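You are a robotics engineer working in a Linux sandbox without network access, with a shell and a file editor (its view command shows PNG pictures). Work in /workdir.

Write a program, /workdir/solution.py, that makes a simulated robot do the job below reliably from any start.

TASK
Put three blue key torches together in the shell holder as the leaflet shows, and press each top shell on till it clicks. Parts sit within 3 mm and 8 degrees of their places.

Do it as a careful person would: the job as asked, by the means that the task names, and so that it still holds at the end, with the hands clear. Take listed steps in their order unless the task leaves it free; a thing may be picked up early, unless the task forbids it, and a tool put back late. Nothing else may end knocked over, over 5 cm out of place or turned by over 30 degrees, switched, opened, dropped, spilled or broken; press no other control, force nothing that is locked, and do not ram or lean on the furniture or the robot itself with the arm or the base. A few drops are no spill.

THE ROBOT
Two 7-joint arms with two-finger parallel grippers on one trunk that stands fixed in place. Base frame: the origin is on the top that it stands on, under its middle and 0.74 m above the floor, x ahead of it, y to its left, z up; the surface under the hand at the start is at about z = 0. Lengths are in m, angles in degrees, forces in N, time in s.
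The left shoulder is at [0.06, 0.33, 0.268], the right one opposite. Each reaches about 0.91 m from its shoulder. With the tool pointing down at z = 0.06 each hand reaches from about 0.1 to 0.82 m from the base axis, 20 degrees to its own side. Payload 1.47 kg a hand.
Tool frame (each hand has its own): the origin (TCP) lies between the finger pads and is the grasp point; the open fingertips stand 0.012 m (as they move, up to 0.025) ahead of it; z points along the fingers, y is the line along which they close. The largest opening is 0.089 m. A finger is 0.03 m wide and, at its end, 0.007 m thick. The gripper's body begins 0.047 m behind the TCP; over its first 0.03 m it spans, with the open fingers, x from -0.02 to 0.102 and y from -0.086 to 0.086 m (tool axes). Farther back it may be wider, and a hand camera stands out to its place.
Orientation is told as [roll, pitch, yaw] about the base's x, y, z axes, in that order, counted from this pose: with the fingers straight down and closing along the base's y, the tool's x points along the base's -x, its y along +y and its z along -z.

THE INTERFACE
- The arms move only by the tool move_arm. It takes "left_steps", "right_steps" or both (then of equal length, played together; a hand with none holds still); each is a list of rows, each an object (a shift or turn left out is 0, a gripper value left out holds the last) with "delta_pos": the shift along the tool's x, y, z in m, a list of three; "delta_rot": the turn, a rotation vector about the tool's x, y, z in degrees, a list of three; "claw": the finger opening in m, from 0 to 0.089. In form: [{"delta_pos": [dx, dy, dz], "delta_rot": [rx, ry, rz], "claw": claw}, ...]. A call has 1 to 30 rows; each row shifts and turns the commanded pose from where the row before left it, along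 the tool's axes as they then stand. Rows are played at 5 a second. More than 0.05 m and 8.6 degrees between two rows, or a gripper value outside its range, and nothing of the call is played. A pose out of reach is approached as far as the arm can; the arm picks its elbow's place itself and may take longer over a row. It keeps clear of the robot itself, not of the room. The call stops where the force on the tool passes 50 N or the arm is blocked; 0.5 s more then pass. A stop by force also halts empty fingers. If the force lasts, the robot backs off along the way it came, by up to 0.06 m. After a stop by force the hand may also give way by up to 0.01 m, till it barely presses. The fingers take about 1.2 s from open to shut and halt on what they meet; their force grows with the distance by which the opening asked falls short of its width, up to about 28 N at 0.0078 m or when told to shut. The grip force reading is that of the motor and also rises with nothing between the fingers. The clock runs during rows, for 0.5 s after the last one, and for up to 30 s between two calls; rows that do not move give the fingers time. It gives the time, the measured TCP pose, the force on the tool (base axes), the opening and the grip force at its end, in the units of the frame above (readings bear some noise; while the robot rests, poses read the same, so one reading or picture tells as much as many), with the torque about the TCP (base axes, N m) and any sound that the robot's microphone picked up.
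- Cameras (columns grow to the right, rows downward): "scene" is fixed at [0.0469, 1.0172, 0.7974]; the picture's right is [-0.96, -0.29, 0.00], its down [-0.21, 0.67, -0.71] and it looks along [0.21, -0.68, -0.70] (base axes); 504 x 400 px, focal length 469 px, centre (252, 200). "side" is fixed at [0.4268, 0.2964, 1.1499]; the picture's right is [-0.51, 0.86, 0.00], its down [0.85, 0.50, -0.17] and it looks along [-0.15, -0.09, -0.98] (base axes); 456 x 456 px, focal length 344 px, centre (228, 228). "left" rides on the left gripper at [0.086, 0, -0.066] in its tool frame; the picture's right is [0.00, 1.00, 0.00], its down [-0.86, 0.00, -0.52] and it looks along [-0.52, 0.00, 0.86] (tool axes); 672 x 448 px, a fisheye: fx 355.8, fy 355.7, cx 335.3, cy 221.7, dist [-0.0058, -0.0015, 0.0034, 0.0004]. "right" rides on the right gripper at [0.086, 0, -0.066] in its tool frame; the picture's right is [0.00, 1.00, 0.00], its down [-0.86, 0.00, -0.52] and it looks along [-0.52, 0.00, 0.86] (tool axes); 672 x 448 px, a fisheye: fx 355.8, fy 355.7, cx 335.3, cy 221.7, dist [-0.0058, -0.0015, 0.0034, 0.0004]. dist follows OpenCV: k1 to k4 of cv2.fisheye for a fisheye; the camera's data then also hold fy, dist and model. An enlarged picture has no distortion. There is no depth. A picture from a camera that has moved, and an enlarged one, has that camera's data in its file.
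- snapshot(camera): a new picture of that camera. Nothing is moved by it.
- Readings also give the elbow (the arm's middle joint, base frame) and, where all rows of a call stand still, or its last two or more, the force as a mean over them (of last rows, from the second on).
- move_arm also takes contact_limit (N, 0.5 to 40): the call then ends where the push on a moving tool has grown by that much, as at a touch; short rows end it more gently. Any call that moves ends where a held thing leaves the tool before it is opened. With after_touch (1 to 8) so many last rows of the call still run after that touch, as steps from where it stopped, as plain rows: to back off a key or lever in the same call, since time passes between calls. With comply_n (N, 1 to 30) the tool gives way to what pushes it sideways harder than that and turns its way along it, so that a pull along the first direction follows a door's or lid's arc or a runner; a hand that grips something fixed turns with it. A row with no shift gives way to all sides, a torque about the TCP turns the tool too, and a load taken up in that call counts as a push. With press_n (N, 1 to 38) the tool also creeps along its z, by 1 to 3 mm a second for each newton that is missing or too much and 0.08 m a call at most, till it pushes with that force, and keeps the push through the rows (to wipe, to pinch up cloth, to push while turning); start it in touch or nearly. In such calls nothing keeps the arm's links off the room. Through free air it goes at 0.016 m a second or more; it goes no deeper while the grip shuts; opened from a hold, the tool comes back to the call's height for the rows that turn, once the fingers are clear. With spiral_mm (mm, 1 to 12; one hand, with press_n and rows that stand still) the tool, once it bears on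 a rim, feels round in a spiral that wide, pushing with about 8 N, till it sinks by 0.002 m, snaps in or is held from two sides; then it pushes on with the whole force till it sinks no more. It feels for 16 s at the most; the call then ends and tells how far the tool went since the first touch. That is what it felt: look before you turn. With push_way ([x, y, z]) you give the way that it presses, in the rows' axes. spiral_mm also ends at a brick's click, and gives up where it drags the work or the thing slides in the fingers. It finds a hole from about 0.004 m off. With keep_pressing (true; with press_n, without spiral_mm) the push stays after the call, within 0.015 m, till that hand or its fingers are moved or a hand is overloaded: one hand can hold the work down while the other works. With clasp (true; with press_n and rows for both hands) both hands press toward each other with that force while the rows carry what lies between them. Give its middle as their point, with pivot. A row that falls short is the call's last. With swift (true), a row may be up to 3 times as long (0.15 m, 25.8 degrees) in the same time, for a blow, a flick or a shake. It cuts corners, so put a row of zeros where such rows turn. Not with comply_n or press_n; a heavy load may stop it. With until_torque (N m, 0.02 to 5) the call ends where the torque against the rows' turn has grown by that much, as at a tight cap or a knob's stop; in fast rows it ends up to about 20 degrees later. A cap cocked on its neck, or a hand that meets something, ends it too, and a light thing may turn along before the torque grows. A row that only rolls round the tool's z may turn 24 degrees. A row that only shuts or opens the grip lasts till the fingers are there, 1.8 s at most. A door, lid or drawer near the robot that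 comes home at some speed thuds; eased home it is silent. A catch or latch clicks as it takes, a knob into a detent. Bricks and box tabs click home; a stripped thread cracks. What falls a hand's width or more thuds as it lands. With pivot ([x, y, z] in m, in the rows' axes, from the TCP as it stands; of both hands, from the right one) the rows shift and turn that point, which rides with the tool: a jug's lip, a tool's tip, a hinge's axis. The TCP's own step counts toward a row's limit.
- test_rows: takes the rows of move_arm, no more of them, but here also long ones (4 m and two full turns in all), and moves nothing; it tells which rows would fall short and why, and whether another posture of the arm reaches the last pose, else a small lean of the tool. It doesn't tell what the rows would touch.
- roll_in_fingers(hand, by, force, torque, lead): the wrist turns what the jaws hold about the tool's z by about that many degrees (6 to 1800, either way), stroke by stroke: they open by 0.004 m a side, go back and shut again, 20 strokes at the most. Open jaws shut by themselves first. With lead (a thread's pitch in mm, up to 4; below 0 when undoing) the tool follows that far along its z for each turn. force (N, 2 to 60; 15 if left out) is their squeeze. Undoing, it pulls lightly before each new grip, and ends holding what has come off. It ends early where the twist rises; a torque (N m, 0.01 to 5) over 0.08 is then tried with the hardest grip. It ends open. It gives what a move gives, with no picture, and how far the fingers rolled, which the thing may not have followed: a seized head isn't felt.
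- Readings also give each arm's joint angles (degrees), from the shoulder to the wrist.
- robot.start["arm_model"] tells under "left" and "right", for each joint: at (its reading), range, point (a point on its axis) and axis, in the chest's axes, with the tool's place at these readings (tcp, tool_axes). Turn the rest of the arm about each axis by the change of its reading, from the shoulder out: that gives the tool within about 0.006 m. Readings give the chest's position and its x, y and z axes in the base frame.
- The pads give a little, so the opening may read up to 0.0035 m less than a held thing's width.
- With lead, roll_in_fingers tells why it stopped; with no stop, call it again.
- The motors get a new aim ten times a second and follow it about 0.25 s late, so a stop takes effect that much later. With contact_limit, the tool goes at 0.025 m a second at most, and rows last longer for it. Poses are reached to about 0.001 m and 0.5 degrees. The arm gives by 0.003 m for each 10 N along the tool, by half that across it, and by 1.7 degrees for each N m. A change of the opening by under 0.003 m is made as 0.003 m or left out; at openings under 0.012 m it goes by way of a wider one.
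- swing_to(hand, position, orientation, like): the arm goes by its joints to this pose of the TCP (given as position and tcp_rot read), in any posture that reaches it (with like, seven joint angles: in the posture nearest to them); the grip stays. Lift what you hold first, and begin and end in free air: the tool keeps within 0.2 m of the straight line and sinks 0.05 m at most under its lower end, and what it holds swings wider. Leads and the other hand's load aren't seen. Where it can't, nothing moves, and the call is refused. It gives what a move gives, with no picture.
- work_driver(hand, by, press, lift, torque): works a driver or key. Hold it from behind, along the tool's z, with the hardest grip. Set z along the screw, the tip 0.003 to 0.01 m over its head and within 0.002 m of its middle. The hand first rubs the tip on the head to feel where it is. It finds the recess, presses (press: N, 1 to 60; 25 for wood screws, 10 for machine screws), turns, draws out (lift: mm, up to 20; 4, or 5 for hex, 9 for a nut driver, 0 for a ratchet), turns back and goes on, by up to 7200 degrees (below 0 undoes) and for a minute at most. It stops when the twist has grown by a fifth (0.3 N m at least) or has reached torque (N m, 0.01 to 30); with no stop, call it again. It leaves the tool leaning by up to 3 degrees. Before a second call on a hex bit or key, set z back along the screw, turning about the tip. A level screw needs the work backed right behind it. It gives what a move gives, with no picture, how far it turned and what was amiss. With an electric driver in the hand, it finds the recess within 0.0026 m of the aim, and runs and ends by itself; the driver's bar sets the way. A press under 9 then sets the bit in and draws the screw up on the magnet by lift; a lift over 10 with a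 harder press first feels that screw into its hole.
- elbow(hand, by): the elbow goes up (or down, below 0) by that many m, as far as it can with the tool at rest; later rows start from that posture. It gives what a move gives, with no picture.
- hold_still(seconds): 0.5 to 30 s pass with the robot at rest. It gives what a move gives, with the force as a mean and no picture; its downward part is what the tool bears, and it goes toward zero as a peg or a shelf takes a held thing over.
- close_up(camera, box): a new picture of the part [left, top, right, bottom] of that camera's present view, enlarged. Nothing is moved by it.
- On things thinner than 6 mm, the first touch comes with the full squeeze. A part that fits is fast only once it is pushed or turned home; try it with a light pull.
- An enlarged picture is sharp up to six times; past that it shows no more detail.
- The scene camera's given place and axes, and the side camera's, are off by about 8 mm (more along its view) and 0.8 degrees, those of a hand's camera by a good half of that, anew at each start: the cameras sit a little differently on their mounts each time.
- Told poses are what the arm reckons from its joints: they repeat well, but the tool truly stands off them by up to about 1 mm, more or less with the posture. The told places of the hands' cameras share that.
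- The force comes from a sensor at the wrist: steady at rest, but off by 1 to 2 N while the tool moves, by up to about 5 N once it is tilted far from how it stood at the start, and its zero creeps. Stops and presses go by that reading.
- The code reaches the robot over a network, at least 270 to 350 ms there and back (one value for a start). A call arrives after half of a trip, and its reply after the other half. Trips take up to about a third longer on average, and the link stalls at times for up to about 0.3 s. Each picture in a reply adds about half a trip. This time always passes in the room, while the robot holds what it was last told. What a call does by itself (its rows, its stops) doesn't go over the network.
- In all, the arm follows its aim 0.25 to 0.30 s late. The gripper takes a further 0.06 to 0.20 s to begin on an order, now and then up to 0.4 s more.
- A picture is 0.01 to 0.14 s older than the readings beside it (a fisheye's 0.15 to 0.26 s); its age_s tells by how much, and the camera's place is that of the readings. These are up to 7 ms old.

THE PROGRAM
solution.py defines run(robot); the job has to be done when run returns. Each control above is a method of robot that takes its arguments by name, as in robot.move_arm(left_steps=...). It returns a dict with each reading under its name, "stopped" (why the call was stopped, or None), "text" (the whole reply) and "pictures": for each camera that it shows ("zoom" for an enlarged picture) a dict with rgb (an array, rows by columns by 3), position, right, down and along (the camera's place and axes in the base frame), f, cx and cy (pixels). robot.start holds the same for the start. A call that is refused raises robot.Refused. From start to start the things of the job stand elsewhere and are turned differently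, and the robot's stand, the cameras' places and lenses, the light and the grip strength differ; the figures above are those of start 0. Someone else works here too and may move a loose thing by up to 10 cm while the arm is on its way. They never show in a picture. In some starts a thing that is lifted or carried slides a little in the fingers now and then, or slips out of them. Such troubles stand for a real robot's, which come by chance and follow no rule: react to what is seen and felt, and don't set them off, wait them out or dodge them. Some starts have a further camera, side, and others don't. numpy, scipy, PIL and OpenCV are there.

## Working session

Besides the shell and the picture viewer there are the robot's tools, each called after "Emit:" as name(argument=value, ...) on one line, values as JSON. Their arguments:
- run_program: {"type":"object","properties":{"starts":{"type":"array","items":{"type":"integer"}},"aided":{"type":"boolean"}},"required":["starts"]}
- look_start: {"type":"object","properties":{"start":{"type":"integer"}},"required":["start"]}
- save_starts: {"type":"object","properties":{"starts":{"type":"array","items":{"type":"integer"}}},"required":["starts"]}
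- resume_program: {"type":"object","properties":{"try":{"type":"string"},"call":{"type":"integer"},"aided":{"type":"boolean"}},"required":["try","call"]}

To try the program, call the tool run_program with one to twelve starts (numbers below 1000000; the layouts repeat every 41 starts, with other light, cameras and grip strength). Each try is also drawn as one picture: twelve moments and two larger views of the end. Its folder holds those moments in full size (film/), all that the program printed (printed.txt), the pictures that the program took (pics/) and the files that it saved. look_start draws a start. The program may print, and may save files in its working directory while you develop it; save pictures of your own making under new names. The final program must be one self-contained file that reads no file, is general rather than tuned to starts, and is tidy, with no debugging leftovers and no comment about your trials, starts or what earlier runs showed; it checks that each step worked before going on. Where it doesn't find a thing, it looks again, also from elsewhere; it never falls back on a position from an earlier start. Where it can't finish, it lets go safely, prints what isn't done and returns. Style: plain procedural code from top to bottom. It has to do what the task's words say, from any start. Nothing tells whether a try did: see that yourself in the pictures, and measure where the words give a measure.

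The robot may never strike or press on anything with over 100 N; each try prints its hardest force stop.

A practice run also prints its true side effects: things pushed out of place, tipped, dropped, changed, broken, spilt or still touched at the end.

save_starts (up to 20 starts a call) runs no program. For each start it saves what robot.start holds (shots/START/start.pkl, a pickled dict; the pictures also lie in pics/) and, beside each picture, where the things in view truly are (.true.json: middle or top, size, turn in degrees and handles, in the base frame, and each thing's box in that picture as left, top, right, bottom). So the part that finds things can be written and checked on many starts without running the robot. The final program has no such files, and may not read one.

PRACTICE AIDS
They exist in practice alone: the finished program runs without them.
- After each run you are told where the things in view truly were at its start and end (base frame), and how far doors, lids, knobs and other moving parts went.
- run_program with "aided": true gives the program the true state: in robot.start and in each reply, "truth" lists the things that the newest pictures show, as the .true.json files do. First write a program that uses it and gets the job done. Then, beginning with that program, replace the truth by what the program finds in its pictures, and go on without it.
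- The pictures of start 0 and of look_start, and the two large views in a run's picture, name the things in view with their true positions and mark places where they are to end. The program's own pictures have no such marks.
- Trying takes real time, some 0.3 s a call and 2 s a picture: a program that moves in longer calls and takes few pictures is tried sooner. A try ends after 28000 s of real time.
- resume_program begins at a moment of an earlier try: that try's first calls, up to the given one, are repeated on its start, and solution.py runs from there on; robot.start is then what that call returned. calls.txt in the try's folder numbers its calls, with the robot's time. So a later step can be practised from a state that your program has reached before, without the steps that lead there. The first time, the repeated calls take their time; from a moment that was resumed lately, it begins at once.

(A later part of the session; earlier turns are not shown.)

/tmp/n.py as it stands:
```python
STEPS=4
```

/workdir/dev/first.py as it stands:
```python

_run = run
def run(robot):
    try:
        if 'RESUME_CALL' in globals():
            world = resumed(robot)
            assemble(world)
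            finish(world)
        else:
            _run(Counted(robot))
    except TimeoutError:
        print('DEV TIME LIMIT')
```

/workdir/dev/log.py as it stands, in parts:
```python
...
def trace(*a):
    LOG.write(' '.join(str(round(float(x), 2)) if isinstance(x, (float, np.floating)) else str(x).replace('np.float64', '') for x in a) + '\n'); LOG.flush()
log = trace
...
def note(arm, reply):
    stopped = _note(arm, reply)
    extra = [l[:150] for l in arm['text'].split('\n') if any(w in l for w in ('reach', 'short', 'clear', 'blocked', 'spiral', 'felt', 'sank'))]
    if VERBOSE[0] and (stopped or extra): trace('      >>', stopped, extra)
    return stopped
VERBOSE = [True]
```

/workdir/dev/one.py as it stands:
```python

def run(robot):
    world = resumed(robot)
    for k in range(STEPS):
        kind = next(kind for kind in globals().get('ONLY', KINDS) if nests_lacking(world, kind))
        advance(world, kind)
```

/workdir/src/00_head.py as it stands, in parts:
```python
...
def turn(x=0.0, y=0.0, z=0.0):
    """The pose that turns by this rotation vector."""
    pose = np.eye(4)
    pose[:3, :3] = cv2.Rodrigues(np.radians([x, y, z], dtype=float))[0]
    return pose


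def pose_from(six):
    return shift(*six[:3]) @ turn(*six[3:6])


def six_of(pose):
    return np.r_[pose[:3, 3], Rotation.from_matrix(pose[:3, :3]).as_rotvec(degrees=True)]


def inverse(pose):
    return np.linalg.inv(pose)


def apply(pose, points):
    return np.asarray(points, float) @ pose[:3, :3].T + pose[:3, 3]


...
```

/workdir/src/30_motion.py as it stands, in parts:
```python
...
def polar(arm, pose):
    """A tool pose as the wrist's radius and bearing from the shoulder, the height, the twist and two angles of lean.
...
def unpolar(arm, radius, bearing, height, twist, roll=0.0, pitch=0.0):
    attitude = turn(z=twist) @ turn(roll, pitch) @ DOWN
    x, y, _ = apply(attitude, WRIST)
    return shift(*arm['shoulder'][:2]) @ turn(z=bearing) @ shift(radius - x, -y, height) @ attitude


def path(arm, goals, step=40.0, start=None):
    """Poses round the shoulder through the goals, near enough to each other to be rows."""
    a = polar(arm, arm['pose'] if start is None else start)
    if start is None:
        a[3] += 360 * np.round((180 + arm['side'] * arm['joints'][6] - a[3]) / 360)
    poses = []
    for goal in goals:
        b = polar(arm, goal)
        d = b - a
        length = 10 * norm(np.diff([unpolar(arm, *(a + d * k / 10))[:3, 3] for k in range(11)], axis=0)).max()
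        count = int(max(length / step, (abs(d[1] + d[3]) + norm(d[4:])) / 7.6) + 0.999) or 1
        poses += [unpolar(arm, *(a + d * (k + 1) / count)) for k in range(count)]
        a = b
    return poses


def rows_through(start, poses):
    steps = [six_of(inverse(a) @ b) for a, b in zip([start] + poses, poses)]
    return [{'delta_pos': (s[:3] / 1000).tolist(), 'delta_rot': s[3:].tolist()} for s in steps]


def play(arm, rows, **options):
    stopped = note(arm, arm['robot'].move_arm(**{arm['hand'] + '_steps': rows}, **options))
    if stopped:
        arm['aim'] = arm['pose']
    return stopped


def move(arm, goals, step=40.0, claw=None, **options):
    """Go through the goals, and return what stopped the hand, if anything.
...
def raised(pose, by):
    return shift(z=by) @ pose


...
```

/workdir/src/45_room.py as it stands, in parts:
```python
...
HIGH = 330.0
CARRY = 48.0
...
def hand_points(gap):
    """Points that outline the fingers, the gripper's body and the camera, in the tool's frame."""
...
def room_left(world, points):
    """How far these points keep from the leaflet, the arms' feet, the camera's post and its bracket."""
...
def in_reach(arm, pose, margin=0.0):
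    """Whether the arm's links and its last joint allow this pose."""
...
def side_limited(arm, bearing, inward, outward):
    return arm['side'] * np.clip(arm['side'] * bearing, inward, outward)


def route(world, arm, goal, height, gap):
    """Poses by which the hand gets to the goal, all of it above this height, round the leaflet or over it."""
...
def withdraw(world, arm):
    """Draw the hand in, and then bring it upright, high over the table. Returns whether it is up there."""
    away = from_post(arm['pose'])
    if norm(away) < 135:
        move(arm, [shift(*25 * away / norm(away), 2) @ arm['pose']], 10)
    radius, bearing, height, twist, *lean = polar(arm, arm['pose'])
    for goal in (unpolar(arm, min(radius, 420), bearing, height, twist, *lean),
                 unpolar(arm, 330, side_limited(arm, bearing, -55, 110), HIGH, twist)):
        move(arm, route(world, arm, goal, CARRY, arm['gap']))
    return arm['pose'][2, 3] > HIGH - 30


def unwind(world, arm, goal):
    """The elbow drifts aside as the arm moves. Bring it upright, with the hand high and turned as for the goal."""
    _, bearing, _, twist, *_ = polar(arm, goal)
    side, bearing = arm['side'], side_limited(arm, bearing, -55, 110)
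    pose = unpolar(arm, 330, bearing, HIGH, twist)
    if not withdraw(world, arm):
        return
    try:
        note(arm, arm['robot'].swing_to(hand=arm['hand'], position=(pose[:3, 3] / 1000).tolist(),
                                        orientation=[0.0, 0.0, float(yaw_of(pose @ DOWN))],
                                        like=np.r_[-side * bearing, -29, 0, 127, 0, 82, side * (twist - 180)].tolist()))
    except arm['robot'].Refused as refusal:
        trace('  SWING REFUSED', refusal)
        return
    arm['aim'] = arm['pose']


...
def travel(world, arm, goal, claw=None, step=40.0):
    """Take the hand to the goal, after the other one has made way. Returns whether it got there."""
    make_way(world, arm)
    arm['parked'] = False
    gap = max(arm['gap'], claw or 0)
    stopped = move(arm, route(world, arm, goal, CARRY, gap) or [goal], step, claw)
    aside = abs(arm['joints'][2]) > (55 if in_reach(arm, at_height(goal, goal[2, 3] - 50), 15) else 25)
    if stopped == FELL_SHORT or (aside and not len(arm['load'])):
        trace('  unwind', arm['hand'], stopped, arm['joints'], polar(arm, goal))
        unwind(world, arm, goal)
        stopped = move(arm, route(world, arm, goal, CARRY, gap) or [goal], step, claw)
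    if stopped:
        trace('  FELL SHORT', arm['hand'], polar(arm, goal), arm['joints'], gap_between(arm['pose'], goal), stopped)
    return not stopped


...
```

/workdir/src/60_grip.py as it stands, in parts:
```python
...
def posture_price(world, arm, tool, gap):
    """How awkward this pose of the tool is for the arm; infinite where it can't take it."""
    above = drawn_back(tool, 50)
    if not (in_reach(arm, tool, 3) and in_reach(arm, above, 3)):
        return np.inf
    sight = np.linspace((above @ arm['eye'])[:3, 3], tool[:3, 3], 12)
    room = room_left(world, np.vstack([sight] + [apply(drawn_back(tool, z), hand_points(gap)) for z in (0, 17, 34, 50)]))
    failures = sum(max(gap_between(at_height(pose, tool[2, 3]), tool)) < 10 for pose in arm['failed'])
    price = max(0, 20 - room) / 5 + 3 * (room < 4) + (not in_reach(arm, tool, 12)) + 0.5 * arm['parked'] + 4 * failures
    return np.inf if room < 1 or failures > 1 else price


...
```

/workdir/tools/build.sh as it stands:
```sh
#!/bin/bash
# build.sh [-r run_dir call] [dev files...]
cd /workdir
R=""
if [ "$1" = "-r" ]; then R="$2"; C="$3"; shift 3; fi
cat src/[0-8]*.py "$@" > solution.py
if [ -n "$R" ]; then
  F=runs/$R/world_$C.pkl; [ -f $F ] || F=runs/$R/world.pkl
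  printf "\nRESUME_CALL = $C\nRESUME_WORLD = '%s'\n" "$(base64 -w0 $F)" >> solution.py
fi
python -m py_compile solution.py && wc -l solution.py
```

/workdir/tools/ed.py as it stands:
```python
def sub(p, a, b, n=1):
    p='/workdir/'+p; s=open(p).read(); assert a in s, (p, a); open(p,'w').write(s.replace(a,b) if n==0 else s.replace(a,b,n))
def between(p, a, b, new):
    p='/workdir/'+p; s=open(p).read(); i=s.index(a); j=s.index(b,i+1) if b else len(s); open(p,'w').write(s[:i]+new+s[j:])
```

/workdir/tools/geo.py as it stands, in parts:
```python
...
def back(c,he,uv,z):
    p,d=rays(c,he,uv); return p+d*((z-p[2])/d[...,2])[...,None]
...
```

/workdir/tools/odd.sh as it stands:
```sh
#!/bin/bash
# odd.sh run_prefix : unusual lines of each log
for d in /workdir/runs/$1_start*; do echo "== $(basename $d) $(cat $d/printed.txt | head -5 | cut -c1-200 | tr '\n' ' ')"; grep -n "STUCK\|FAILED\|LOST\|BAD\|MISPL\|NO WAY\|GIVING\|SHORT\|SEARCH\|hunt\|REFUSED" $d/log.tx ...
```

```bash
cd /workdir; cat > /tmp/e.py <<'E'
exec(open('tools/ed.py').read())
sub('src/30_motion.py',"""        a[3] += 360 * np.round((180 + arm['side'] * arm['joints'][6] - a[3]) / 360)
""","""        a[3] += 360 * np.trunc((180 + arm['side'] * arm['joints'][6] - a[3]) / 270)
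""")
between('src/45_room.py',"    radius, bearing, height, twist, *lean = polar(arm, arm['pose'])\n    for goal in (unpolar(arm, min(radius, 420)","def unwind(","""    for _ in range(3):
        radius, bearing, height, twist, *lean = polar(arm, arm['pose'])
        for goal in (unpolar(arm, min(radius, 420), bearing, height, twist, *lean),
                     unpolar(arm, 330, side_limited(arm, bearing, -55, 110), HIGH, twist)):
            move(arm, route(world, arm, goal, CARRY, arm['gap']))
        if arm['pose'][2, 3] > HIGH - 30:
            return True
        # A wrist at the end of its range is freed by rolling back.
        freed = raised(arm['pose'], 10) @ turn(z=32 * arm['side'] * np.sign(arm['joints'][6]))
        trace('  ROLL BACK', arm['joints'], polar(arm, arm['pose']))
        if room_left(world, apply(freed, hand_points(arm['gap']))) > 3:
            play(arm, rows_through(arm['aim'], [arm['aim'] @ pose_from(six_of(inverse(arm['aim']) @ freed) / 4)]) * 4)
            arm['aim'] = arm['pose']
    return False


""")
sub('src/45_room.py',"""    gap = max(arm['gap'], claw or 0)
    stopped =""","""    gap = max(arm['gap'], claw or 0)
    if abs(arm['joints'][2]) > 75 or abs(arm['joints'][4]) > 90:
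        trace('  unwind first', arm['hand'], arm['joints'], polar(arm, arm['pose']))
        unwind(world, arm, goal)
    stopped =""")
sub('src/60_grip.py',"""    price = max(0, 20 - room) / 5 + 3 * (room < 4) + (not in_reach(arm, tool, 12)) + 0.5 * arm['parked'] + 4 * failures
""","""    radius, bearing, *_ = polar(arm, tool)
    cramped = radius < 230 or not -80 < bearing * arm['side'] < 115 or not in_reach(arm, tool, 12)
    price = max(0, 20 - room) / 5 + 3 * (room < 4) + cramped + 0.5 * arm['parked'] + 4 * failures
""")
E
cat tools/ed.py; python /tmp/e.py; sed -n '/^def withdraw/,/^def make_way/p' src/45_room.py
```

```text
def sub(p, a, b, n=1):
    p='/workdir/'+p; s=open(p).read(); assert a in s, (p, a); open(p,'w').write(s.replace(a,b) if n==0 else s.replace(a,b,n))
def between(p, a, b, new):
    p='/workdir/'+p; s=open(p).read(); i=s.index(a); j=s.index(b,i+1) if b else len(s); open(p,'w').write(s[:i]+new+s[j:])
def withdraw(world, arm):
    """Draw the hand in, and then bring it upright, high over the table. Returns whether it is up there."""
    away = from_post(arm['pose'])
    if norm(away) < 135:
        move(arm, [shift(*25 * away / norm(away), 2) @ arm['pose']], 10)
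    for _ in range(3):
        radius, bearing, height, twist, *lean = polar(arm, arm['pose'])
        for goal in (unpolar(arm, min(radius, 420), bearing, height, twist, *lean),
                     unpolar(arm, 330, side_limited(arm, bearing, -55, 110), HIGH, twist)):
            move(arm, route(world, arm, goal, CARRY, arm['gap']))
        if arm['pose'][2, 3] > HIGH - 30:
            return True
        # A wrist at the end of its range is freed by rolling back.
        freed = raised(arm['pose'], 10) @ turn(z=32 * arm['side'] * np.sign(arm['joints'][6]))
        trace('  ROLL BACK', arm['joints'], polar(arm, arm['pose']))
        if room_left(world, apply(freed, hand_points(arm['gap']))) > 3:
            play(arm, rows_through(arm['aim'], [arm['aim'] @ pose_from(six_of(inverse(arm['aim']) @ freed) / 4)]) * 4)
            arm['aim'] = arm['pose']
    return False


def unwind(world, arm, goal):
    """The elbow drifts aside as the arm moves. Bring it upright, with the hand high and turned as for the goal."""
    _, bearing, _, twist, *_ = polar(arm, goal)
    side, bearing = arm['side'], side_limited(arm, bearing, -55, 110)
    pose = unpolar(arm, 330, bearing, HIGH, twist)
    if not withdraw(world, arm):
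        return
    try:
        note(arm, arm['robot'].swing_to(hand=arm['hand'], position=(pose[:3, 3] / 1000).tolist(),
                                        orientation=[0.0, 0.0, float(yaw_of(pose @ DOWN))],
                                        like=np.r_[-side * bearing, -29, 0, 127, 0, 82, side * (twist - 180)].tolist()))
    except arm['robot'].Refused as refusal:
        trace('  SWING REFUSED', refusal)
        return
    arm['aim'] = arm['pose']


def make_way(world, arm):
```

```bash
cd /workdir; cat > /tmp/e.py <<'E'
exec(open('tools/ed.py').read())
between('src/45_room.py',"        freed = raised(arm['pose'], 10)","    return False\n","""        roll = float(np.copysign(8, arm['side'] * arm['joints'][6]))
        trace('  ROLL BACK', arm['joints'], polar(arm, arm['pose']))
        if room_left(world, apply(arm['pose'] @ turn(z=4 * roll), hand_points(arm['gap']))) > 3:
            play(arm, [{'delta_rot': [0, 0, roll]}] * 4)
            arm['aim'] = arm['pose']
""")
E
python /tmp/e.py
python - <<'E'
s=open('/workdir/dev/log.py').read()
s=s.replace("if VERBOSE[0] and (stopped or extra): trace(","if VERBOSE[0] and (stopped or extra) and not (stopped and 'as much as was asked' in stopped and not extra): trace(")
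open('/workdir/dev/log.py','w').write(s)
E
echo "STEPS=1" > /tmp/n.py; tools/build.sh -r 057_start52 402 dev/log.py /tmp/n.py dev/one.py; grep -n "saved" runs/057_start50/log.txt | sed -n 14,18p
```

```text
1946 solution.py
271:=== saved at call 362 cpu 99.19
290:=== saved at call 383 cpu 105.1
302:=== saved at call 398 cpu 106.12
321:=== saved at call 419 cpu 112.46
334:=== saved at call 435 cpu 113.3
```

Emit:
resume_program(try="057_start52", call=402)

```text
start 52: the program ran to its end; ended at 902 s after 25 calls; force stops 0; side effects: none; picture: runs/064_start52/film.png
truly, at the start (base frame, m): bottom shell middle [0.234, 0.467, 0.01], turned 72.0 degrees; cell module middle [0.183, 0.171, 0.009], turned -156.0 degrees; lamp reflector middle [0.151, 0.012, 0.012], turned 23.0 degrees; large button middle [0.187, -0.038, 0.004], turned 169.0 degrees; swivel ring middle [0.247, -0.209, 0.013], turned 15.0 degrees; bottom shell middle [0.305, 0.283, 0.01], turned 116.0 degrees; cell module middle [0.436, 0.127, 0.009], turned -21.0 degrees; lamp reflector middle [0.065, -0.063, 0.012], turned 89.0 degrees; large button middle [0.428, -0.041, 0.004], turned -126.0 degrees; swivel ring middle [0.262, -0.263, 0.013], turned 15.0 degrees; bottom shell middle [0.333, 0.462, 0.01], turned 170.0 degrees; cell module middle [0.393, 0.207, 0.009], turned 120.0 degrees; lamp reflector middle [0.379, -0.143, 0.012], turned 13.0 degrees; large button middle [0.2, 0.012, 0.004], turned -117.0 degrees; swivel ring middle [0.276, -0.317, 0.013], turned 15.0 degrees; top shell middle [0.051, -0.163, 0.008], turned -97.0 degrees
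truly, at the end (base frame, m): bottom shell middle [0.334, 0.102, 0.018], turned 0.0 degrees; cell module middle [0.326, 0.097, 0.024], turned 0.0 degrees; lamp reflector middle [0.366, -0.06, 0.024], turned -1.0 degrees; large button middle [0.342, 0.036, 0.024], turned -39.0 degrees; swivel ring middle [0.247, -0.209, 0.013], turned 15.0 degrees; bottom shell middle [0.335, -0.058, 0.018], turned 1.0 degrees; cell module middle [0.326, 0.017, 0.024], turned 0.0 degrees; lamp reflector middle [0.365, 0.019, 0.024], turned 1.0 degrees; large button middle [0.343, 0.115, 0.024], turned -40.0 degrees; swivel ring middle [0.262, -0.263, 0.013], turned 15.0 degrees; bottom shell middle [0.334, 0.023, 0.018], turned 0.0 degrees; cell module middle [0.327, -0.063, 0.024], turned 1.0 degrees; lamp reflector middle [0.365, 0.1, 0.024], turned 0.0 degrees; large button middle [0.343, -0.045, 0.024], turned -39.0 degrees; swivel ring middle [0.276, -0.317, 0.013], turned 15.0 degrees; top shell middle [0.051, -0.163, 0.008], turned -97.0 degrees
```

```bash
cd /workdir; cat runs/064_start52/log.txt | cut -c1-200 | head -12; head -12 runs/064_start52/calls.txt | cut -c1-150;  sed -n 400,415p runs/064_start52/calls.txt | cut -c1-150
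```

```text
button to 2 right price 2.17 
      >> None ['left hand out of reach, approached as far as the arm can: row 1 (row 1: joint 6, 7 at its end (1 is at the shoulder); short by 0.02 m and 1.0 degrees)']
  ROLL BACK [81.1, 80.3, -109.5, 131.5, -109.0, -94.7, 175.3] [325.36 -19.68 156.6  248.26   1.     3.2 ]
[0]   look button right [350.55 182.78  -0.14   0.68  -0.87  89.41] moved [ 2.78 -0.5  -0.14 -0.12 -0.99 -0.6 ] [0.81, 0.81, 0.5]
    lower 5 [0.1  0.18 5.57] [-0.29  0.01  0.41] [ 0.1  0.5 -0.1] 23.5
    lower -9 [-0.3  -0.32 -1.13] [-0.29  0.01  0.41] [0.3 0.5 0.3] 23.5
  gripped 0.42 11.5 [0.21 0.27 0.  ] [0.3  0.48 1.17]
[1]   held [-0.34 -0.21  0.28 -0.77  0.84  0.04] 0.8 gap 11.5
  grip off 1.66 0.72 1.36
[2]   nest 2 [-0.45 -0.08 -0.21  0.08  0.01 -0.16] 0.66
    lower 5.5 [0.24 0.15 6.06] [0.03 0.22 0.1 ] [ 0.3  0.1 -0.3] 11.5
    lower -3 [0.34 0.35 0.66] [-0.07  0.22  0.1 ] [0.4 0.5 0.4] 11.5
1 0.2 s snapshot
2 0.7 s snapshot
3 1.9 s move_arm
4 3.0 s move_arm
5 4.1 s move_arm
6 11.0 s move_arm
7 12.8 s move_arm
8 18.1 s move_arm
9 18.5 s snapshot
10 20.7 s move_arm
11 21.1 s snapshot
12 23.6 s move_arm
400 848.7 s move_arm
401 850.5 s move_arm
402 855.3 s move_arm
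403 856.3 s move_arm
404 858.0 s move_arm
405 859.9 s move_arm
406 863.8 s move_arm
407 870.7 s move_arm
408 871.1 s close_up
409 874.1 s move_arm
410 876.0 s move_arm
411 877.4 s move_arm
412 879.4 s move_arm
413 880.4 s move_arm
414 882.1 s move_arm
415 884.2 s move_arm
```

```bash
cd /workdir; tools/build.sh dev/log.py dev/first.py
```

```text
1948 solution.py
```

Emit:
run_program(starts=[54,55,56,57,58,59,60])

```text
start 54: the program ran to its end; ended at 1308 s after 657 calls; force stops 0; side effects: none; picture: runs/065_start54/film.png
truly, at the start (base frame, m): bottom shell middle [0.433, 0.399, 0.01], turned 65.0 degrees; cell module middle [0.494, 0.174, 0.009], turned -179.0 degrees; lamp reflector middle [0.203, 0.169, 0.012], turned -169.0 degrees; large button middle [0.3, 0.357, 0.004], turned 31.0 degrees; swivel ring middle [0.268, -0.029, 0.013], turned 0.0 degrees; bottom shell middle [0.259, 0.275, 0.01], turned -109.0 degrees; cell module middle [0.224, 0.406, 0.009], turned -108.0 degrees; lamp reflector middle [0.056, 0.06, 0.012], turned 10.0 degrees; large button middle [0.193, 0.048, 0.004], turned -114.0 degrees; swivel ring middle [0.268, -0.085, 0.013], turned 0.0 degrees; bottom shell middle [0.397, 0.581, 0.01], turned 100.0 degrees; cell module middle [0.589, 0.433, 0.009], turned 73.0 degrees; lamp reflector middle [0.234, 0.175, 0.012], turned -38.0 degrees; large button middle [0.167, 0.27, 0.004], turned 172.0 degrees; swivel ring middle [0.268, -0.141, 0.013], turned 0.0 degrees; top shell middle [0.22, -0.254, 0.008], turned 157.0 degrees
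truly, at the end (base frame, m): bottom shell middle [0.385, 0.092, 0.018], turned 1.0 degrees; cell module middle [0.377, 0.086, 0.024], turned 2.0 degrees; lamp reflector middle [0.416, 0.09, 0.024], turned 1.0 degrees; large button middle [0.393, 0.185, 0.024], turned -40.0 degrees; swivel ring middle [0.324, 0.17, 0.024], turned 1.0 degrees; bottom shell middle [0.384, 0.253, 0.018], turned 1.0 degrees; cell module middle [0.378, 0.167, 0.024], turned 0.0 degrees; lamp reflector middle [0.414, 0.25, 0.024], turned 1.0 degrees; large button middle [0.393, 0.105, 0.024], turned -39.0 degrees; swivel ring middle [0.323, 0.251, 0.024], turned -1.0 degrees; bottom shell middle [0.385, 0.173, 0.018], turned 0.0 degrees; cell module middle [0.375, 0.247, 0.024], turned 1.0 degrees; lamp reflector middle [0.416, 0.17, 0.024], turned 0.0 degrees; large button middle [0.391, 0.266, 0.024], turned -37.0 degrees; swivel ring middle [0.325, 0.09, 0.024], turned 1.0 degrees; top shell middle [0.384, 0.253, 0.032], turned 1.0 degrees

start 55: the program ran to its end; ended at 1289 s after 617 calls; force stops 0; side effects: none; picture: runs/065_start55/film.png
truly, at the start (base frame, m): bottom shell middle [0.157, 0.232, 0.01], turned 114.0 degrees; cell module middle [0.182, 0.06, 0.009], turned 114.0 degrees; lamp reflector middle [0.211, -0.085, 0.012], turned 77.0 degrees; large button middle [0.453, 0.411, 0.004], turned -168.0 degrees; swivel ring middle [0.263, -0.145, 0.013], turned 10.0 degrees; bottom shell middle [0.534, 0.382, 0.01], turned -65.0 degrees; cell module middle [0.36, 0.275, 0.009], turned 164.0 degrees; lamp reflector middle [0.484, 0.024, 0.012], turned -9.0 degrees; large button middle [0.221, 0.268, 0.004], turned -144.0 degrees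; swivel ring middle [0.273, -0.2, 0.013], turned 10.0 degrees; bottom shell middle [0.355, 0.385, 0.01], turned 35.0 degrees; cell module middle [0.498, 0.137, 0.009], turned -105.0 degrees; lamp reflector middle [0.272, -0.077, 0.012], turned -5.0 degrees; large button middle [0.254, 0.159, 0.004], turned 174.0 degrees; swivel ring middle [0.282, -0.255, 0.013], turned 10.0 degrees; top shell middle [0.465, -0.114, 0.008], turned -145.0 degrees
truly, at the end (base frame, m): bottom shell middle [0.384, 0.153, 0.018], turned 0.0 degrees; cell module middle [0.378, 0.066, 0.024], turned 1.0 degrees; lamp reflector middle [0.416, 0.07, 0.024], turned 0.0 degrees; large button middle [0.393, 0.085, 0.024], turned -40.0 degrees; swivel ring middle [0.323, 0.151, 0.024], turned 1.0 degrees; bottom shell middle [0.385, 0.072, 0.018], turned 0.0 degrees; cell module middle [0.376, -0.012, 0.024], turned 0.0 degrees; lamp reflector middle [0.414, -0.01, 0.024], turned 1.0 degrees; large button middle [0.392, 0.166, 0.024], turned -39.0 degrees; swivel ring middle [0.325, 0.071, 0.024], turned -4.0 degrees; bottom shell middle [0.384, -0.007, 0.018], turned 1.0 degrees; cell module middle [0.377, 0.147, 0.024], turned 0.0 degrees; lamp reflector middle [0.415, 0.15, 0.024], turned -1.0 degrees; large button middle [0.391, 0.006, 0.024], turned -38.0 degrees; swivel ring middle [0.323, -0.01, 0.024], turned 2.0 degrees; top shell middle [0.384, -0.007, 0.032], turned 1.0 degrees

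start 56: the program ran to its end; ended at 1564 s after 702 calls; force stops 0; side effects: none; picture: runs/065_start56/film.png
truly, at the start (base frame, m): bottom shell middle [0.448, 0.164, 0.01], turned 74.0 degrees; cell module middle [0.214, -0.105, 0.009], turned -53.0 degrees; lamp reflector middle [0.103, -0.019, 0.012], turned -41.0 degrees; large button middle [0.247, -0.039, 0.004], turned -178.0 degrees; swivel ring middle [0.268, -0.232, 0.013], turned -4.0 degrees; bottom shell middle [0.448, 0.372, 0.01], turned 59.0 degrees; cell module middle [0.306, 0.38, 0.009], turned -113.0 degrees; lamp reflector middle [0.244, 0.03, 0.012], turned -144.0 degrees; large button middle [0.169, 0.211, 0.004], turned 91.0 degrees; swivel ring middle [0.264, -0.288, 0.013], turned -4.0 degrees; bottom shell middle [0.334, 0.183, 0.01], turned -171.0 degrees; cell module middle [0.258, 0.263, 0.009], turned -15.0 degrees; lamp reflector middle [0.153, -0.088, 0.012], turned 31.0 degrees; large button middle [0.148, 0.107, 0.004], turned 145.0 degrees; swivel ring middle [0.261, -0.344, 0.013], turned -4.0 degrees; top shell middle [0.409, -0.239, 0.008], turned -4.0 degrees
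truly, at the end (base frame, m): bottom shell middle [0.385, -0.107, 0.018], turned 0.0 degrees; cell module middle [0.377, -0.032, 0.024], turned 0.0 degrees; lamp reflector middle [0.416, 0.05, 0.024], turned 1.0 degrees; large button middle [0.393, -0.094, 0.024], turned -39.0 degrees; swivel ring middle [0.323, -0.108, 0.024], turned 0.0 degrees; bottom shell middle [0.384, -0.027, 0.018], turned 0.0 degrees; cell module middle [0.377, -0.113, 0.024], turned 0.0 degrees; lamp reflector middle [0.415, -0.11, 0.024], turned 0.0 degrees; large button middle [0.393, 0.065, 0.024], turned -39.0 degrees; swivel ring middle [0.324, -0.029, 0.024], turned 1.0 degrees; bottom shell middle [0.385, 0.053, 0.018], turned 0.0 degrees; cell module middle [0.377, 0.047, 0.024], turned 1.0 degrees; lamp reflector middle [0.416, -0.03, 0.024], turned 0.0 degrees; large button middle [0.392, -0.014, 0.024], turned -38.0 degrees; swivel ring middle [0.324, 0.052, 0.024], turned -2.0 degrees; top shell middle [0.385, -0.107, 0.032], turned 0.0 degrees

start 57: the program ran to its end; ended at 1124 s after 549 calls; force stops 0; side effects: none; picture: runs/065_start57/film.png
truly, at the start (base frame, m): bottom shell middle [0.488, 0.081, 0.01], turned -83.0 degrees; cell module middle [0.531, 0.455, 0.009], turned 113.0 degrees; lamp reflector middle [0.471, -0.092, 0.012], turned 110.0 degrees; large button middle [0.211, 0.123, 0.004], turned -72.0 degrees; swivel ring middle [0.244, -0.077, 0.013], turned 0.0 degrees; bottom shell middle [0.366, 0.324, 0.01], turned 162.0 degrees; cell module middle [0.29, 0.567, 0.009], turned 63.0 degrees; lamp reflector middle [0.35, -0.19, 0.012], turned 104.0 degrees; large button middle [0.345, 0.461, 0.004], turned 101.0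 degrees; swivel ring middle [0.245, -0.133, 0.013], turned 0.0 degrees; bottom shell middle [0.271, 0.453, 0.01], turned 161.0 degrees; cell module middle [0.415, 0.412, 0.009], turned -57.0 degrees; lamp reflector middle [0.303, -0.312, 0.012], turned -115.0 degrees; large button middle [0.244, 0.299, 0.004], turned -106.0 degrees; swivel ring middle [0.245, -0.189, 0.013], turned 0.0 degrees; top shell middle [0.179, 0.054, 0.008], turned 149.0 degrees
truly, at the end (base frame, m): bottom shell middle [0.385, 0.203, 0.018], turned 1.0 degrees; cell module middle [0.376, 0.118, 0.024], turned 0.0 degrees; lamp reflector middle [0.414, 0.041, 0.024], turned 0.0 degrees; large button middle [0.392, 0.136, 0.024], turned -37.0 degrees; swivel ring middle [0.324, 0.201, 0.024], turned 0.0 degrees; bottom shell middle [0.384, 0.044, 0.018], turned 0.0 degrees; cell module middle [0.377, 0.197, 0.024], turned 1.0 degrees; lamp reflector middle [0.415, 0.2, 0.024], turned -1.0 degrees; large button middle [0.391, 0.057, 0.024], turned -39.0 degrees; swivel ring middle [0.324, 0.121, 0.024], turned 4.0 degrees; bottom shell middle [0.384, 0.124, 0.018], turned 0.0 degrees; cell module middle [0.376, 0.038, 0.024], turned 0.0 degrees; lamp reflector middle [0.415, 0.12, 0.024], turned 1.0 degrees; large button middle [0.392, 0.216, 0.024], turned -39.0 degrees; swivel ring middle [0.323, 0.042, 0.024], turned 2.0 degrees; top shell middle [0.384, 0.044, 0.032], turned 0.0 degrees

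start 58: the program ran to its end; ended at 1233 s after 607 calls; force stops 0; side effects: none; picture: runs/065_start58/film.png
truly, at the start (base frame, m): bottom shell middle [0.302, 0.388, 0.01], turned -26.0 degrees; cell module middle [0.113, 0.451, 0.009], turned 39.0 degrees; lamp reflector middle [0.251, 0.226, 0.012], turned -51.0 degrees; large button middle [0.421, 0.404, 0.004], turned -108.0 degrees; swivel ring middle [0.234, -0.035, 0.013], turned -17.0 degrees; bottom shell middle [0.146, 0.577, 0.01], turned 10.0 degrees; cell module middle [0.187, 0.38, 0.009], turned -50.0 degrees; lamp reflector middle [0.209, 0.205, 0.012], turned 144.0 degrees; large button middle [0.463, 0.167, 0.004], turned 72.0 degrees; swivel ring middle [0.217, -0.089, 0.013], turned -17.0 degrees; bottom shell middle [0.51, 0.442, 0.01], turned -3.0 degrees; cell module middle [0.403, 0.533, 0.009], turned 88.0 degrees; lamp reflector middle [0.369, -0.09, 0.012], turned -100.0 degrees; large button middle [0.184, 0.25, 0.004], turned -109.0 degrees; swivel ring middle [0.201, -0.142, 0.013], turned -17.0 degrees; top shell middle [0.443, 0.002, 0.008], turned 59.0 degrees
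truly, at the end (base frame, m): bottom shell middle [0.385, 0.092, 0.018], turned 1.0 degrees; cell module middle [0.377, 0.246, 0.024], turned 2.0 degrees; lamp reflector middle [0.416, 0.249, 0.024], turned 1.0 degrees; large button middle [0.393, 0.105, 0.024], turned -38.0 degrees; swivel ring middle [0.324, 0.09, 0.024], turned 1.0 degrees; bottom shell middle [0.385, 0.252, 0.018], turned 1.0 degrees; cell module middle [0.377, 0.167, 0.024], turned 1.0 degrees; lamp reflector middle [0.416, 0.089, 0.024], turned 1.0 degrees; large button middle [0.393, 0.265, 0.024], turned -39.0 degrees; swivel ring middle [0.324, 0.171, 0.024], turned 0.0 degrees; bottom shell middle [0.384, 0.173, 0.018], turned 1.0 degrees; cell module middle [0.377, 0.087, 0.024], turned 1.0 degrees; lamp reflector middle [0.416, 0.17, 0.024], turned 0.0 degrees; large button middle [0.392, 0.185, 0.024], turned -38.0 degrees; swivel ring middle [0.324, 0.248, 0.024], turned 2.0 degrees; top shell middle [0.385, 0.092, 0.032], turned 1.0 degrees

start 59: the program ran to its end; ended at 1188 s after 576 calls; force stops 0; side effects: none; picture: runs/065_start59/film.png
truly, at the start (base frame, m): bottom shell middle [0.18, 0.075, 0.01], turned 70.0 degrees; cell module middle [0.607, 0.347, 0.009], turned -17.0 degrees; lamp reflector middle [0.546, -0.381, 0.012], turned -65.0 degrees; large button middle [0.48, 0.15, 0.004], turned -152.0 degrees; swivel ring middle [0.199, -0.216, 0.013], turned 16.0 degrees; bottom shell middle [0.383, 0.307, 0.01], turned -15.0 degrees; cell module middle [0.271, 0.197, 0.009], turned -100.0 degrees; lamp reflector middle [0.474, -0.271, 0.012], turned -57.0 degrees; large button middle [0.176, -0.094, 0.004], turned 125.0 degrees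; swivel ring middle [0.215, -0.269, 0.013], turned 16.0 degrees; bottom shell middle [0.313, 0.451, 0.01], turned -64.0 degrees; cell module middle [0.505, 0.276, 0.009], turned -55.0 degrees; lamp reflector middle [0.226, -0.016, 0.012], turned -81.0 degrees; large button middle [0.329, 0.173, 0.004], turned 167.0 degrees; swivel ring middle [0.231, -0.323, 0.013], turned 16.0 degrees; top shell middle [0.461, -0.161, 0.008], turned -11.0 degrees
truly, at the end (base frame, m): bottom shell middle [0.384, -0.057, 0.018], turned 1.0 degrees; cell module middle [0.378, 0.096, 0.024], turned 1.0 degrees; lamp reflector middle [0.416, 0.099, 0.024], turned 2.0 degrees; large button middle [0.393, 0.115, 0.024], turned -36.0 degrees; swivel ring middle [0.323, -0.06, 0.024], turned 1.0 degrees; bottom shell middle [0.385, 0.102, 0.018], turned 1.0 degrees; cell module middle [0.376, 0.018, 0.024], turned 0.0 degrees; lamp reflector middle [0.415, 0.02, 0.024], turned 1.0 degrees; large button middle [0.391, -0.044, 0.024], turned -39.0 degrees; swivel ring middle [0.324, 0.1, 0.024], turned 1.0 degrees; bottom shell middle [0.384, 0.023, 0.018], turned 0.0 degrees; cell module middle [0.376, -0.062, 0.024], turned 1.0 degrees; lamp reflector middle [0.414, -0.059, 0.024], turned 0.0 degrees; large button middle [0.392, 0.036, 0.024], turned -38.0 degrees; swivel ring middle [0.323, 0.02, 0.024], turned 2.0 degrees; top shell middle [0.384, -0.057, 0.032], turned 1.0 degrees

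start 60: the program ran to its end; ended at 1300 s after 639 calls; force stops 0; side effects: none; picture: runs/065_start60/film.png
truly, at the start (base frame, m): bottom shell middle [0.193, 0.25, 0.01], turned 98.0 degrees; cell module middle [0.154, 0.375, 0.009], turned 86.0 degrees; lamp reflector middle [0.43, -0.133, 0.012], turned 103.0 degrees; large button middle [0.206, 0.06, 0.004], turned -31.0 degrees; swivel ring middle [0.27, -0.037, 0.013], turned 3.0 degrees; bottom shell middle [0.314, 0.466, 0.01], turned -110.0 degrees; cell module middle [0.122, 0.498, 0.009], turned 167.0 degrees; lamp reflector middle [0.109, 0.079, 0.012], turned -93.0 degrees; large button middle [0.338, 0.34, 0.004], turned -171.0 degrees; swivel ring middle [0.272, -0.093, 0.013], turned 3.0 degrees; bottom shell middle [0.413, 0.396, 0.01], turned -115.0 degrees; cell module middle [0.213, 0.41, 0.009], turned -38.0 degrees; lamp reflector middle [0.311, -0.301, 0.012], turned 138.0 degrees; large button middle [0.544, 0.459, 0.004], turned 143.0 degrees; swivel ring middle [0.275, -0.149, 0.013], turned 3.0 degrees; top shell middle [0.191, 0.14, 0.008], turned 93.0 degrees
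truly, at the end (base frame, m): bottom shell middle [0.384, 0.253, 0.018], turned 0.0 degrees; cell module middle [0.376, 0.248, 0.024], turned 1.0 degrees; lamp reflector middle [0.415, 0.09, 0.024], turned 1.0 degrees; large button middle [0.392, 0.106, 0.024], turned -39.0 degrees; swivel ring middle [0.323, 0.251, 0.024], turned 1.0 degrees; bottom shell middle [0.384, 0.173, 0.018], turned 1.0 degrees; cell module middle [0.376, 0.167, 0.024], turned 1.0 degrees; lamp reflector middle [0.414, 0.25, 0.024], turned 0.0 degrees; large button middle [0.392, 0.266, 0.024], turned -38.0 degrees; swivel ring middle [0.323, 0.17, 0.024], turned 2.0 degrees; bottom shell middle [0.385, 0.093, 0.018], turned 1.0 degrees; cell module middle [0.377, 0.087, 0.024], turned 2.0 degrees; lamp reflector middle [0.414, 0.17, 0.024], turned 0.0 degrees; large button middle [0.392, 0.186, 0.024], turned -38.0 degrees; swivel ring middle [0.323, 0.09, 0.024], turned 1.0 degrees; top shell middle [0.384, 0.173, 0.032], turned 1.0 degrees
```

```bash
cd /workdir; sed -i 's/hunt\\|REFUSED/hunt\\|REFUSED\\|ASKEW\\|NO CLICK\\|ROLL\\|SPIRAL\\|blocked/' tools/odd.sh; tools/odd.sh 065 16; grep -h "pressed 3" runs/065*/log.txt | cut -c1-130
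```

```text
== 065_start54 
118: SPIRAL [-0.4 0.45 1.91] [0.2 -0.4 -0.5] ["right joints allow a turn about the tool's z of: [160.0, -270.0]"]
119: STUCK
127: SPIRAL [-3.47 1.15 1.67] [0. -0.2 -0.5] ["right joints allow a turn about the tool's z of: [160.0, -270.0]"]
128: STUCK
187: SPIRAL [0.29 -0.3 2.28] [-0.5 0.2 -0.1] ["left joints allow a turn about the tool's z of: [190.0, -170.0]"]
188: STUCK
196: SPIRAL [-3.21 -0.98 2.47] [-0.3 0.5 -0.4] ["left joints allow a turn about the tool's z of: [190.0, -200.0]"]
197: STUCK
329: GRIP FAILED
== 065_start55 
241: LOST button [453.58 410.66 50.02 1.63 0.17 -167.62] 3.6 time: 713.7 ng left the tool; the commanded pose is now the measured one
== 065_start56 
81: FELL SHORT right [480.34 39.24 79.65 321.1 0.02 0.04] [38.8, 20.1, 7.3, 117.4, -3.9, 42.7, -79.5] ((65.48058194177959), (52.34473165561763)) stopp
82: LOST bottom shell [424.71 26.21 48.88 0.24 0.11 -52.26] 36.0 time: 288.6 ng left the tool; the commanded pose is now the measured one
96: LOST bottom shell [347.02 233.62 26.86 -46.54 -46.84 -80.51] 25.2 time: 343.5 st axes: [[1.0, 0.0, 0.0], [0.0, 1.0, 0.0], [0.0, 0.0, 1.0]]
105:hunt bottom shell [278.09 -160.18 18. ] 20 [(0.79), (0.11), (0.15), (0.04), (0.13)] [276.58 -161.53 20.51 -159. 57.84 -6.86]
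137: >> stopped in row 3 (left hand): the arm was blocked (hand on something outside); the commanded pose is now the measured one ['stopped in row 3 (
138: STOP FAILED
140: SWING REFUSED it found no way there; nothing moved
141: >> stopped in row 3 (left hand): the arm was blocked (hand on something outside); the commanded pose is now the measured one ['stopped in row 3 (
142: STOP FAILED
143: >> stopped in row 3 (left hand): the arm was blocked (hand on something outside); the commanded pose is now the measured one ['stopped in row 3 (
144: STOP FAILED
148: ROLL BACK [43.9, 117.0, -64.6, 152.8, 28.7, -95.4, 103.0] [215.36 37.94 106. 159.26 0.3 83.4 ]
150: ROLL BACK [44.3, 117.6, -66.3, 153.3, 26.4, -95.0, 72.4] [216.98 37.25 108.6 128.32 -43.42 70.04]
152: ROLL BACK [44.9, 117.4, -68.0, 154.4, 24.1, -94.7, 41.2] [217.03 36.46 115.6 97.39 -73.62 35.87]
154: FELL SHORT left [212.1 78.59 97.54 101.76 -0. 84. ] [44.8, 117.0, -69.1, 155.1, 21.4, -94.8, 10.5] ((119.02067597662251), (93.98573425145678)) fe
155: STOP FAILED
== 065_start57 
399: RING ASKEW
== 065_start58 
147: SPIRAL [-2.55 0.38 1.58] [0.4 0.1 -0.6] ["left joints allow a turn about the tool's z of: [200.0, -140.0]"]
431: RING ASKEW
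== 065_start59 
220: check button [-1.85 0.04 -2.08 1.13 0.35 -1.47] 0.67 BAD
== 065_start60 
138: SPIRAL [0.09 -0.21 2.1 ] [-0.1 -0.1 0. ] ["right joints allow a turn about the tool's z of: [160.0, -270.0]"]
139: STUCK
147: SPIRAL [-3.59 0.32 1.73] [0.6 0.2 -0.1] ["right joints allow a turn about the tool's z of: [160.0, -270.0]"]
148: STUCK
442: check cell module [1.01 2.02 -2.12 2.55 -1.21 -0.22] 0.75 BAD
  pressed 32 [ 0.42 -0.59  1.4  -0.3   0.1  -0.5 ] [-0.6  0.2  1.3] heard: snap time: 1118.0 ["stopped in row 17 (right hand): the
  pressed 32 [ 0.91  0.22  1.09 -0.9  -0.1   0.  ] [-1.3 -0.2  2.3] heard: snap time: 1191.6 ["stopped in row 19 (right hand): the
  pressed 32 [-0.69 -0.6   1.   -0.3   0.8  -0.1 ] [-0.7  0.6  2.5] heard: snap time: 1294.5 ["stopped in row 16 (left hand): the 
  pressed 32 [-0.78 -0.72  1.5  -0.6   0.1  -0.1 ] [-0.5  1.6  2.4] heard: snap time: 1035.3 ["stopped in row 15 (left hand): the 
  pressed 32 [ 0.9  -0.59  1.3  -0.5  -0.6   0.  ] [-0.1 -0.5  1.5] heard: snap time: 1122.3 ["stopped in row 16 (right hand): the
  pressed 32 [ 0.81 -0.29  1.2  -0.5  -0.4  -0.1 ] [ 0.3 -0.4  2.2] heard: snap time: 1268.6 ["stopped in row 17 (right hand): the
  pressed 32 [-0.4  0.3  1.3  0.3  0.4 -0. ] [ 0.4 -0.3  0.3] heard: snap time: 1415.3 ["stopped in row 15 (right hand): the force
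  pressed 32 [ 0.9 -0.2  1.1 -0.4 -0.4  0.1] [ 0.1 -0.8  0.7] heard: snap time: 1479.4 ["stopped in row 15 (right hand): the force
  pressed 32 [ 0.78 -0.91  1.41 -0.4  -0.2  -0.1 ] [-0.3 -1.5  2.1] heard: snap time: 1541.7 ["stopped in row 16 (right hand): the
  pressed 32 [ 0.41 -0.31  1.3   0.6  -0.2   0.  ] [-1.9  0.1  1.8] heard: snap time: 947.9 ["stopped in row 16 (left hand): the f
  pressed 32 [ 0.8  0.3  1.3  0.2 -0.2 -0. ] [-2.1  0.1  2.8] heard: snap time: 1004.1 ["stopped in row 15 (left hand): the force 
  pressed 32 [-0.   0.8  1.4  1.1  0.3 -0. ] [-0.4 -0.2  1.4] heard: snap time: 1085.3 ["stopped in row 19 (right hand): the force
  pressed 32 [-0.59 -0.61  1.1   0.5   0.4  -0.6 ] [-1.3 -1.5  2. ] heard: snap time: 1079.8 ["stopped in row 17 (right hand): the
  pressed 32 [ 1.11 -0.99  1.   -0.6  -0.4   0.1 ] [-0.6 -1.3  2.3] heard: snap time: 1137.9 ["stopped in row 18 (right hand): the
  pressed 32 [ 0.82 -0.17  1.39 -0.8   0.2   0.2 ] [-0.5 -1.1  2. ] heard: snap time: 1199.5 ["stopped in row 20 (right hand): the
  pressed 32 [-0.1   0.2   1.    0.4  -0.5   0.01] [-1.3  0.9  1.4] heard: snap time: 1019.0 ["stopped in row 16 (left hand): the 
  pressed 32 [ 0.61  0.01  1.4   0.4  -0.6  -0.4 ] [-2.1  0.9  2.3] heard: snap time: 1074.2 ["stopped in row 13 (left hand): the 
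  pressed 32 [ 0.31 -0.7   1.3  -0.4  -0.1   0.1 ] [-0.5 -1.7  2.9] heard: snap time: 1167.2 ["stopped in row 16 (right hand): the
  pressed 32 [ 0.8   0.41  1.09  0.   -0.5   0.  ] [0.1 0.8 2.2] heard: snap time: 1131.1 ["stopped in row 15 (left hand): the for
  pressed 32 [ 0.79  0.62  1.2   0.2  -0.7   0.1 ] [-0.3  0.5  2.3] heard: snap time: 1189.8 ["stopped in row 17 (left hand): the 
  pressed 32 [-1.2  -0.61  1.2  -0.1   0.4   0.  ] [ 0.6 -0.5  1.2] heard: snap time: 1286.0 ["stopped in row 16 (left hand): the 
```

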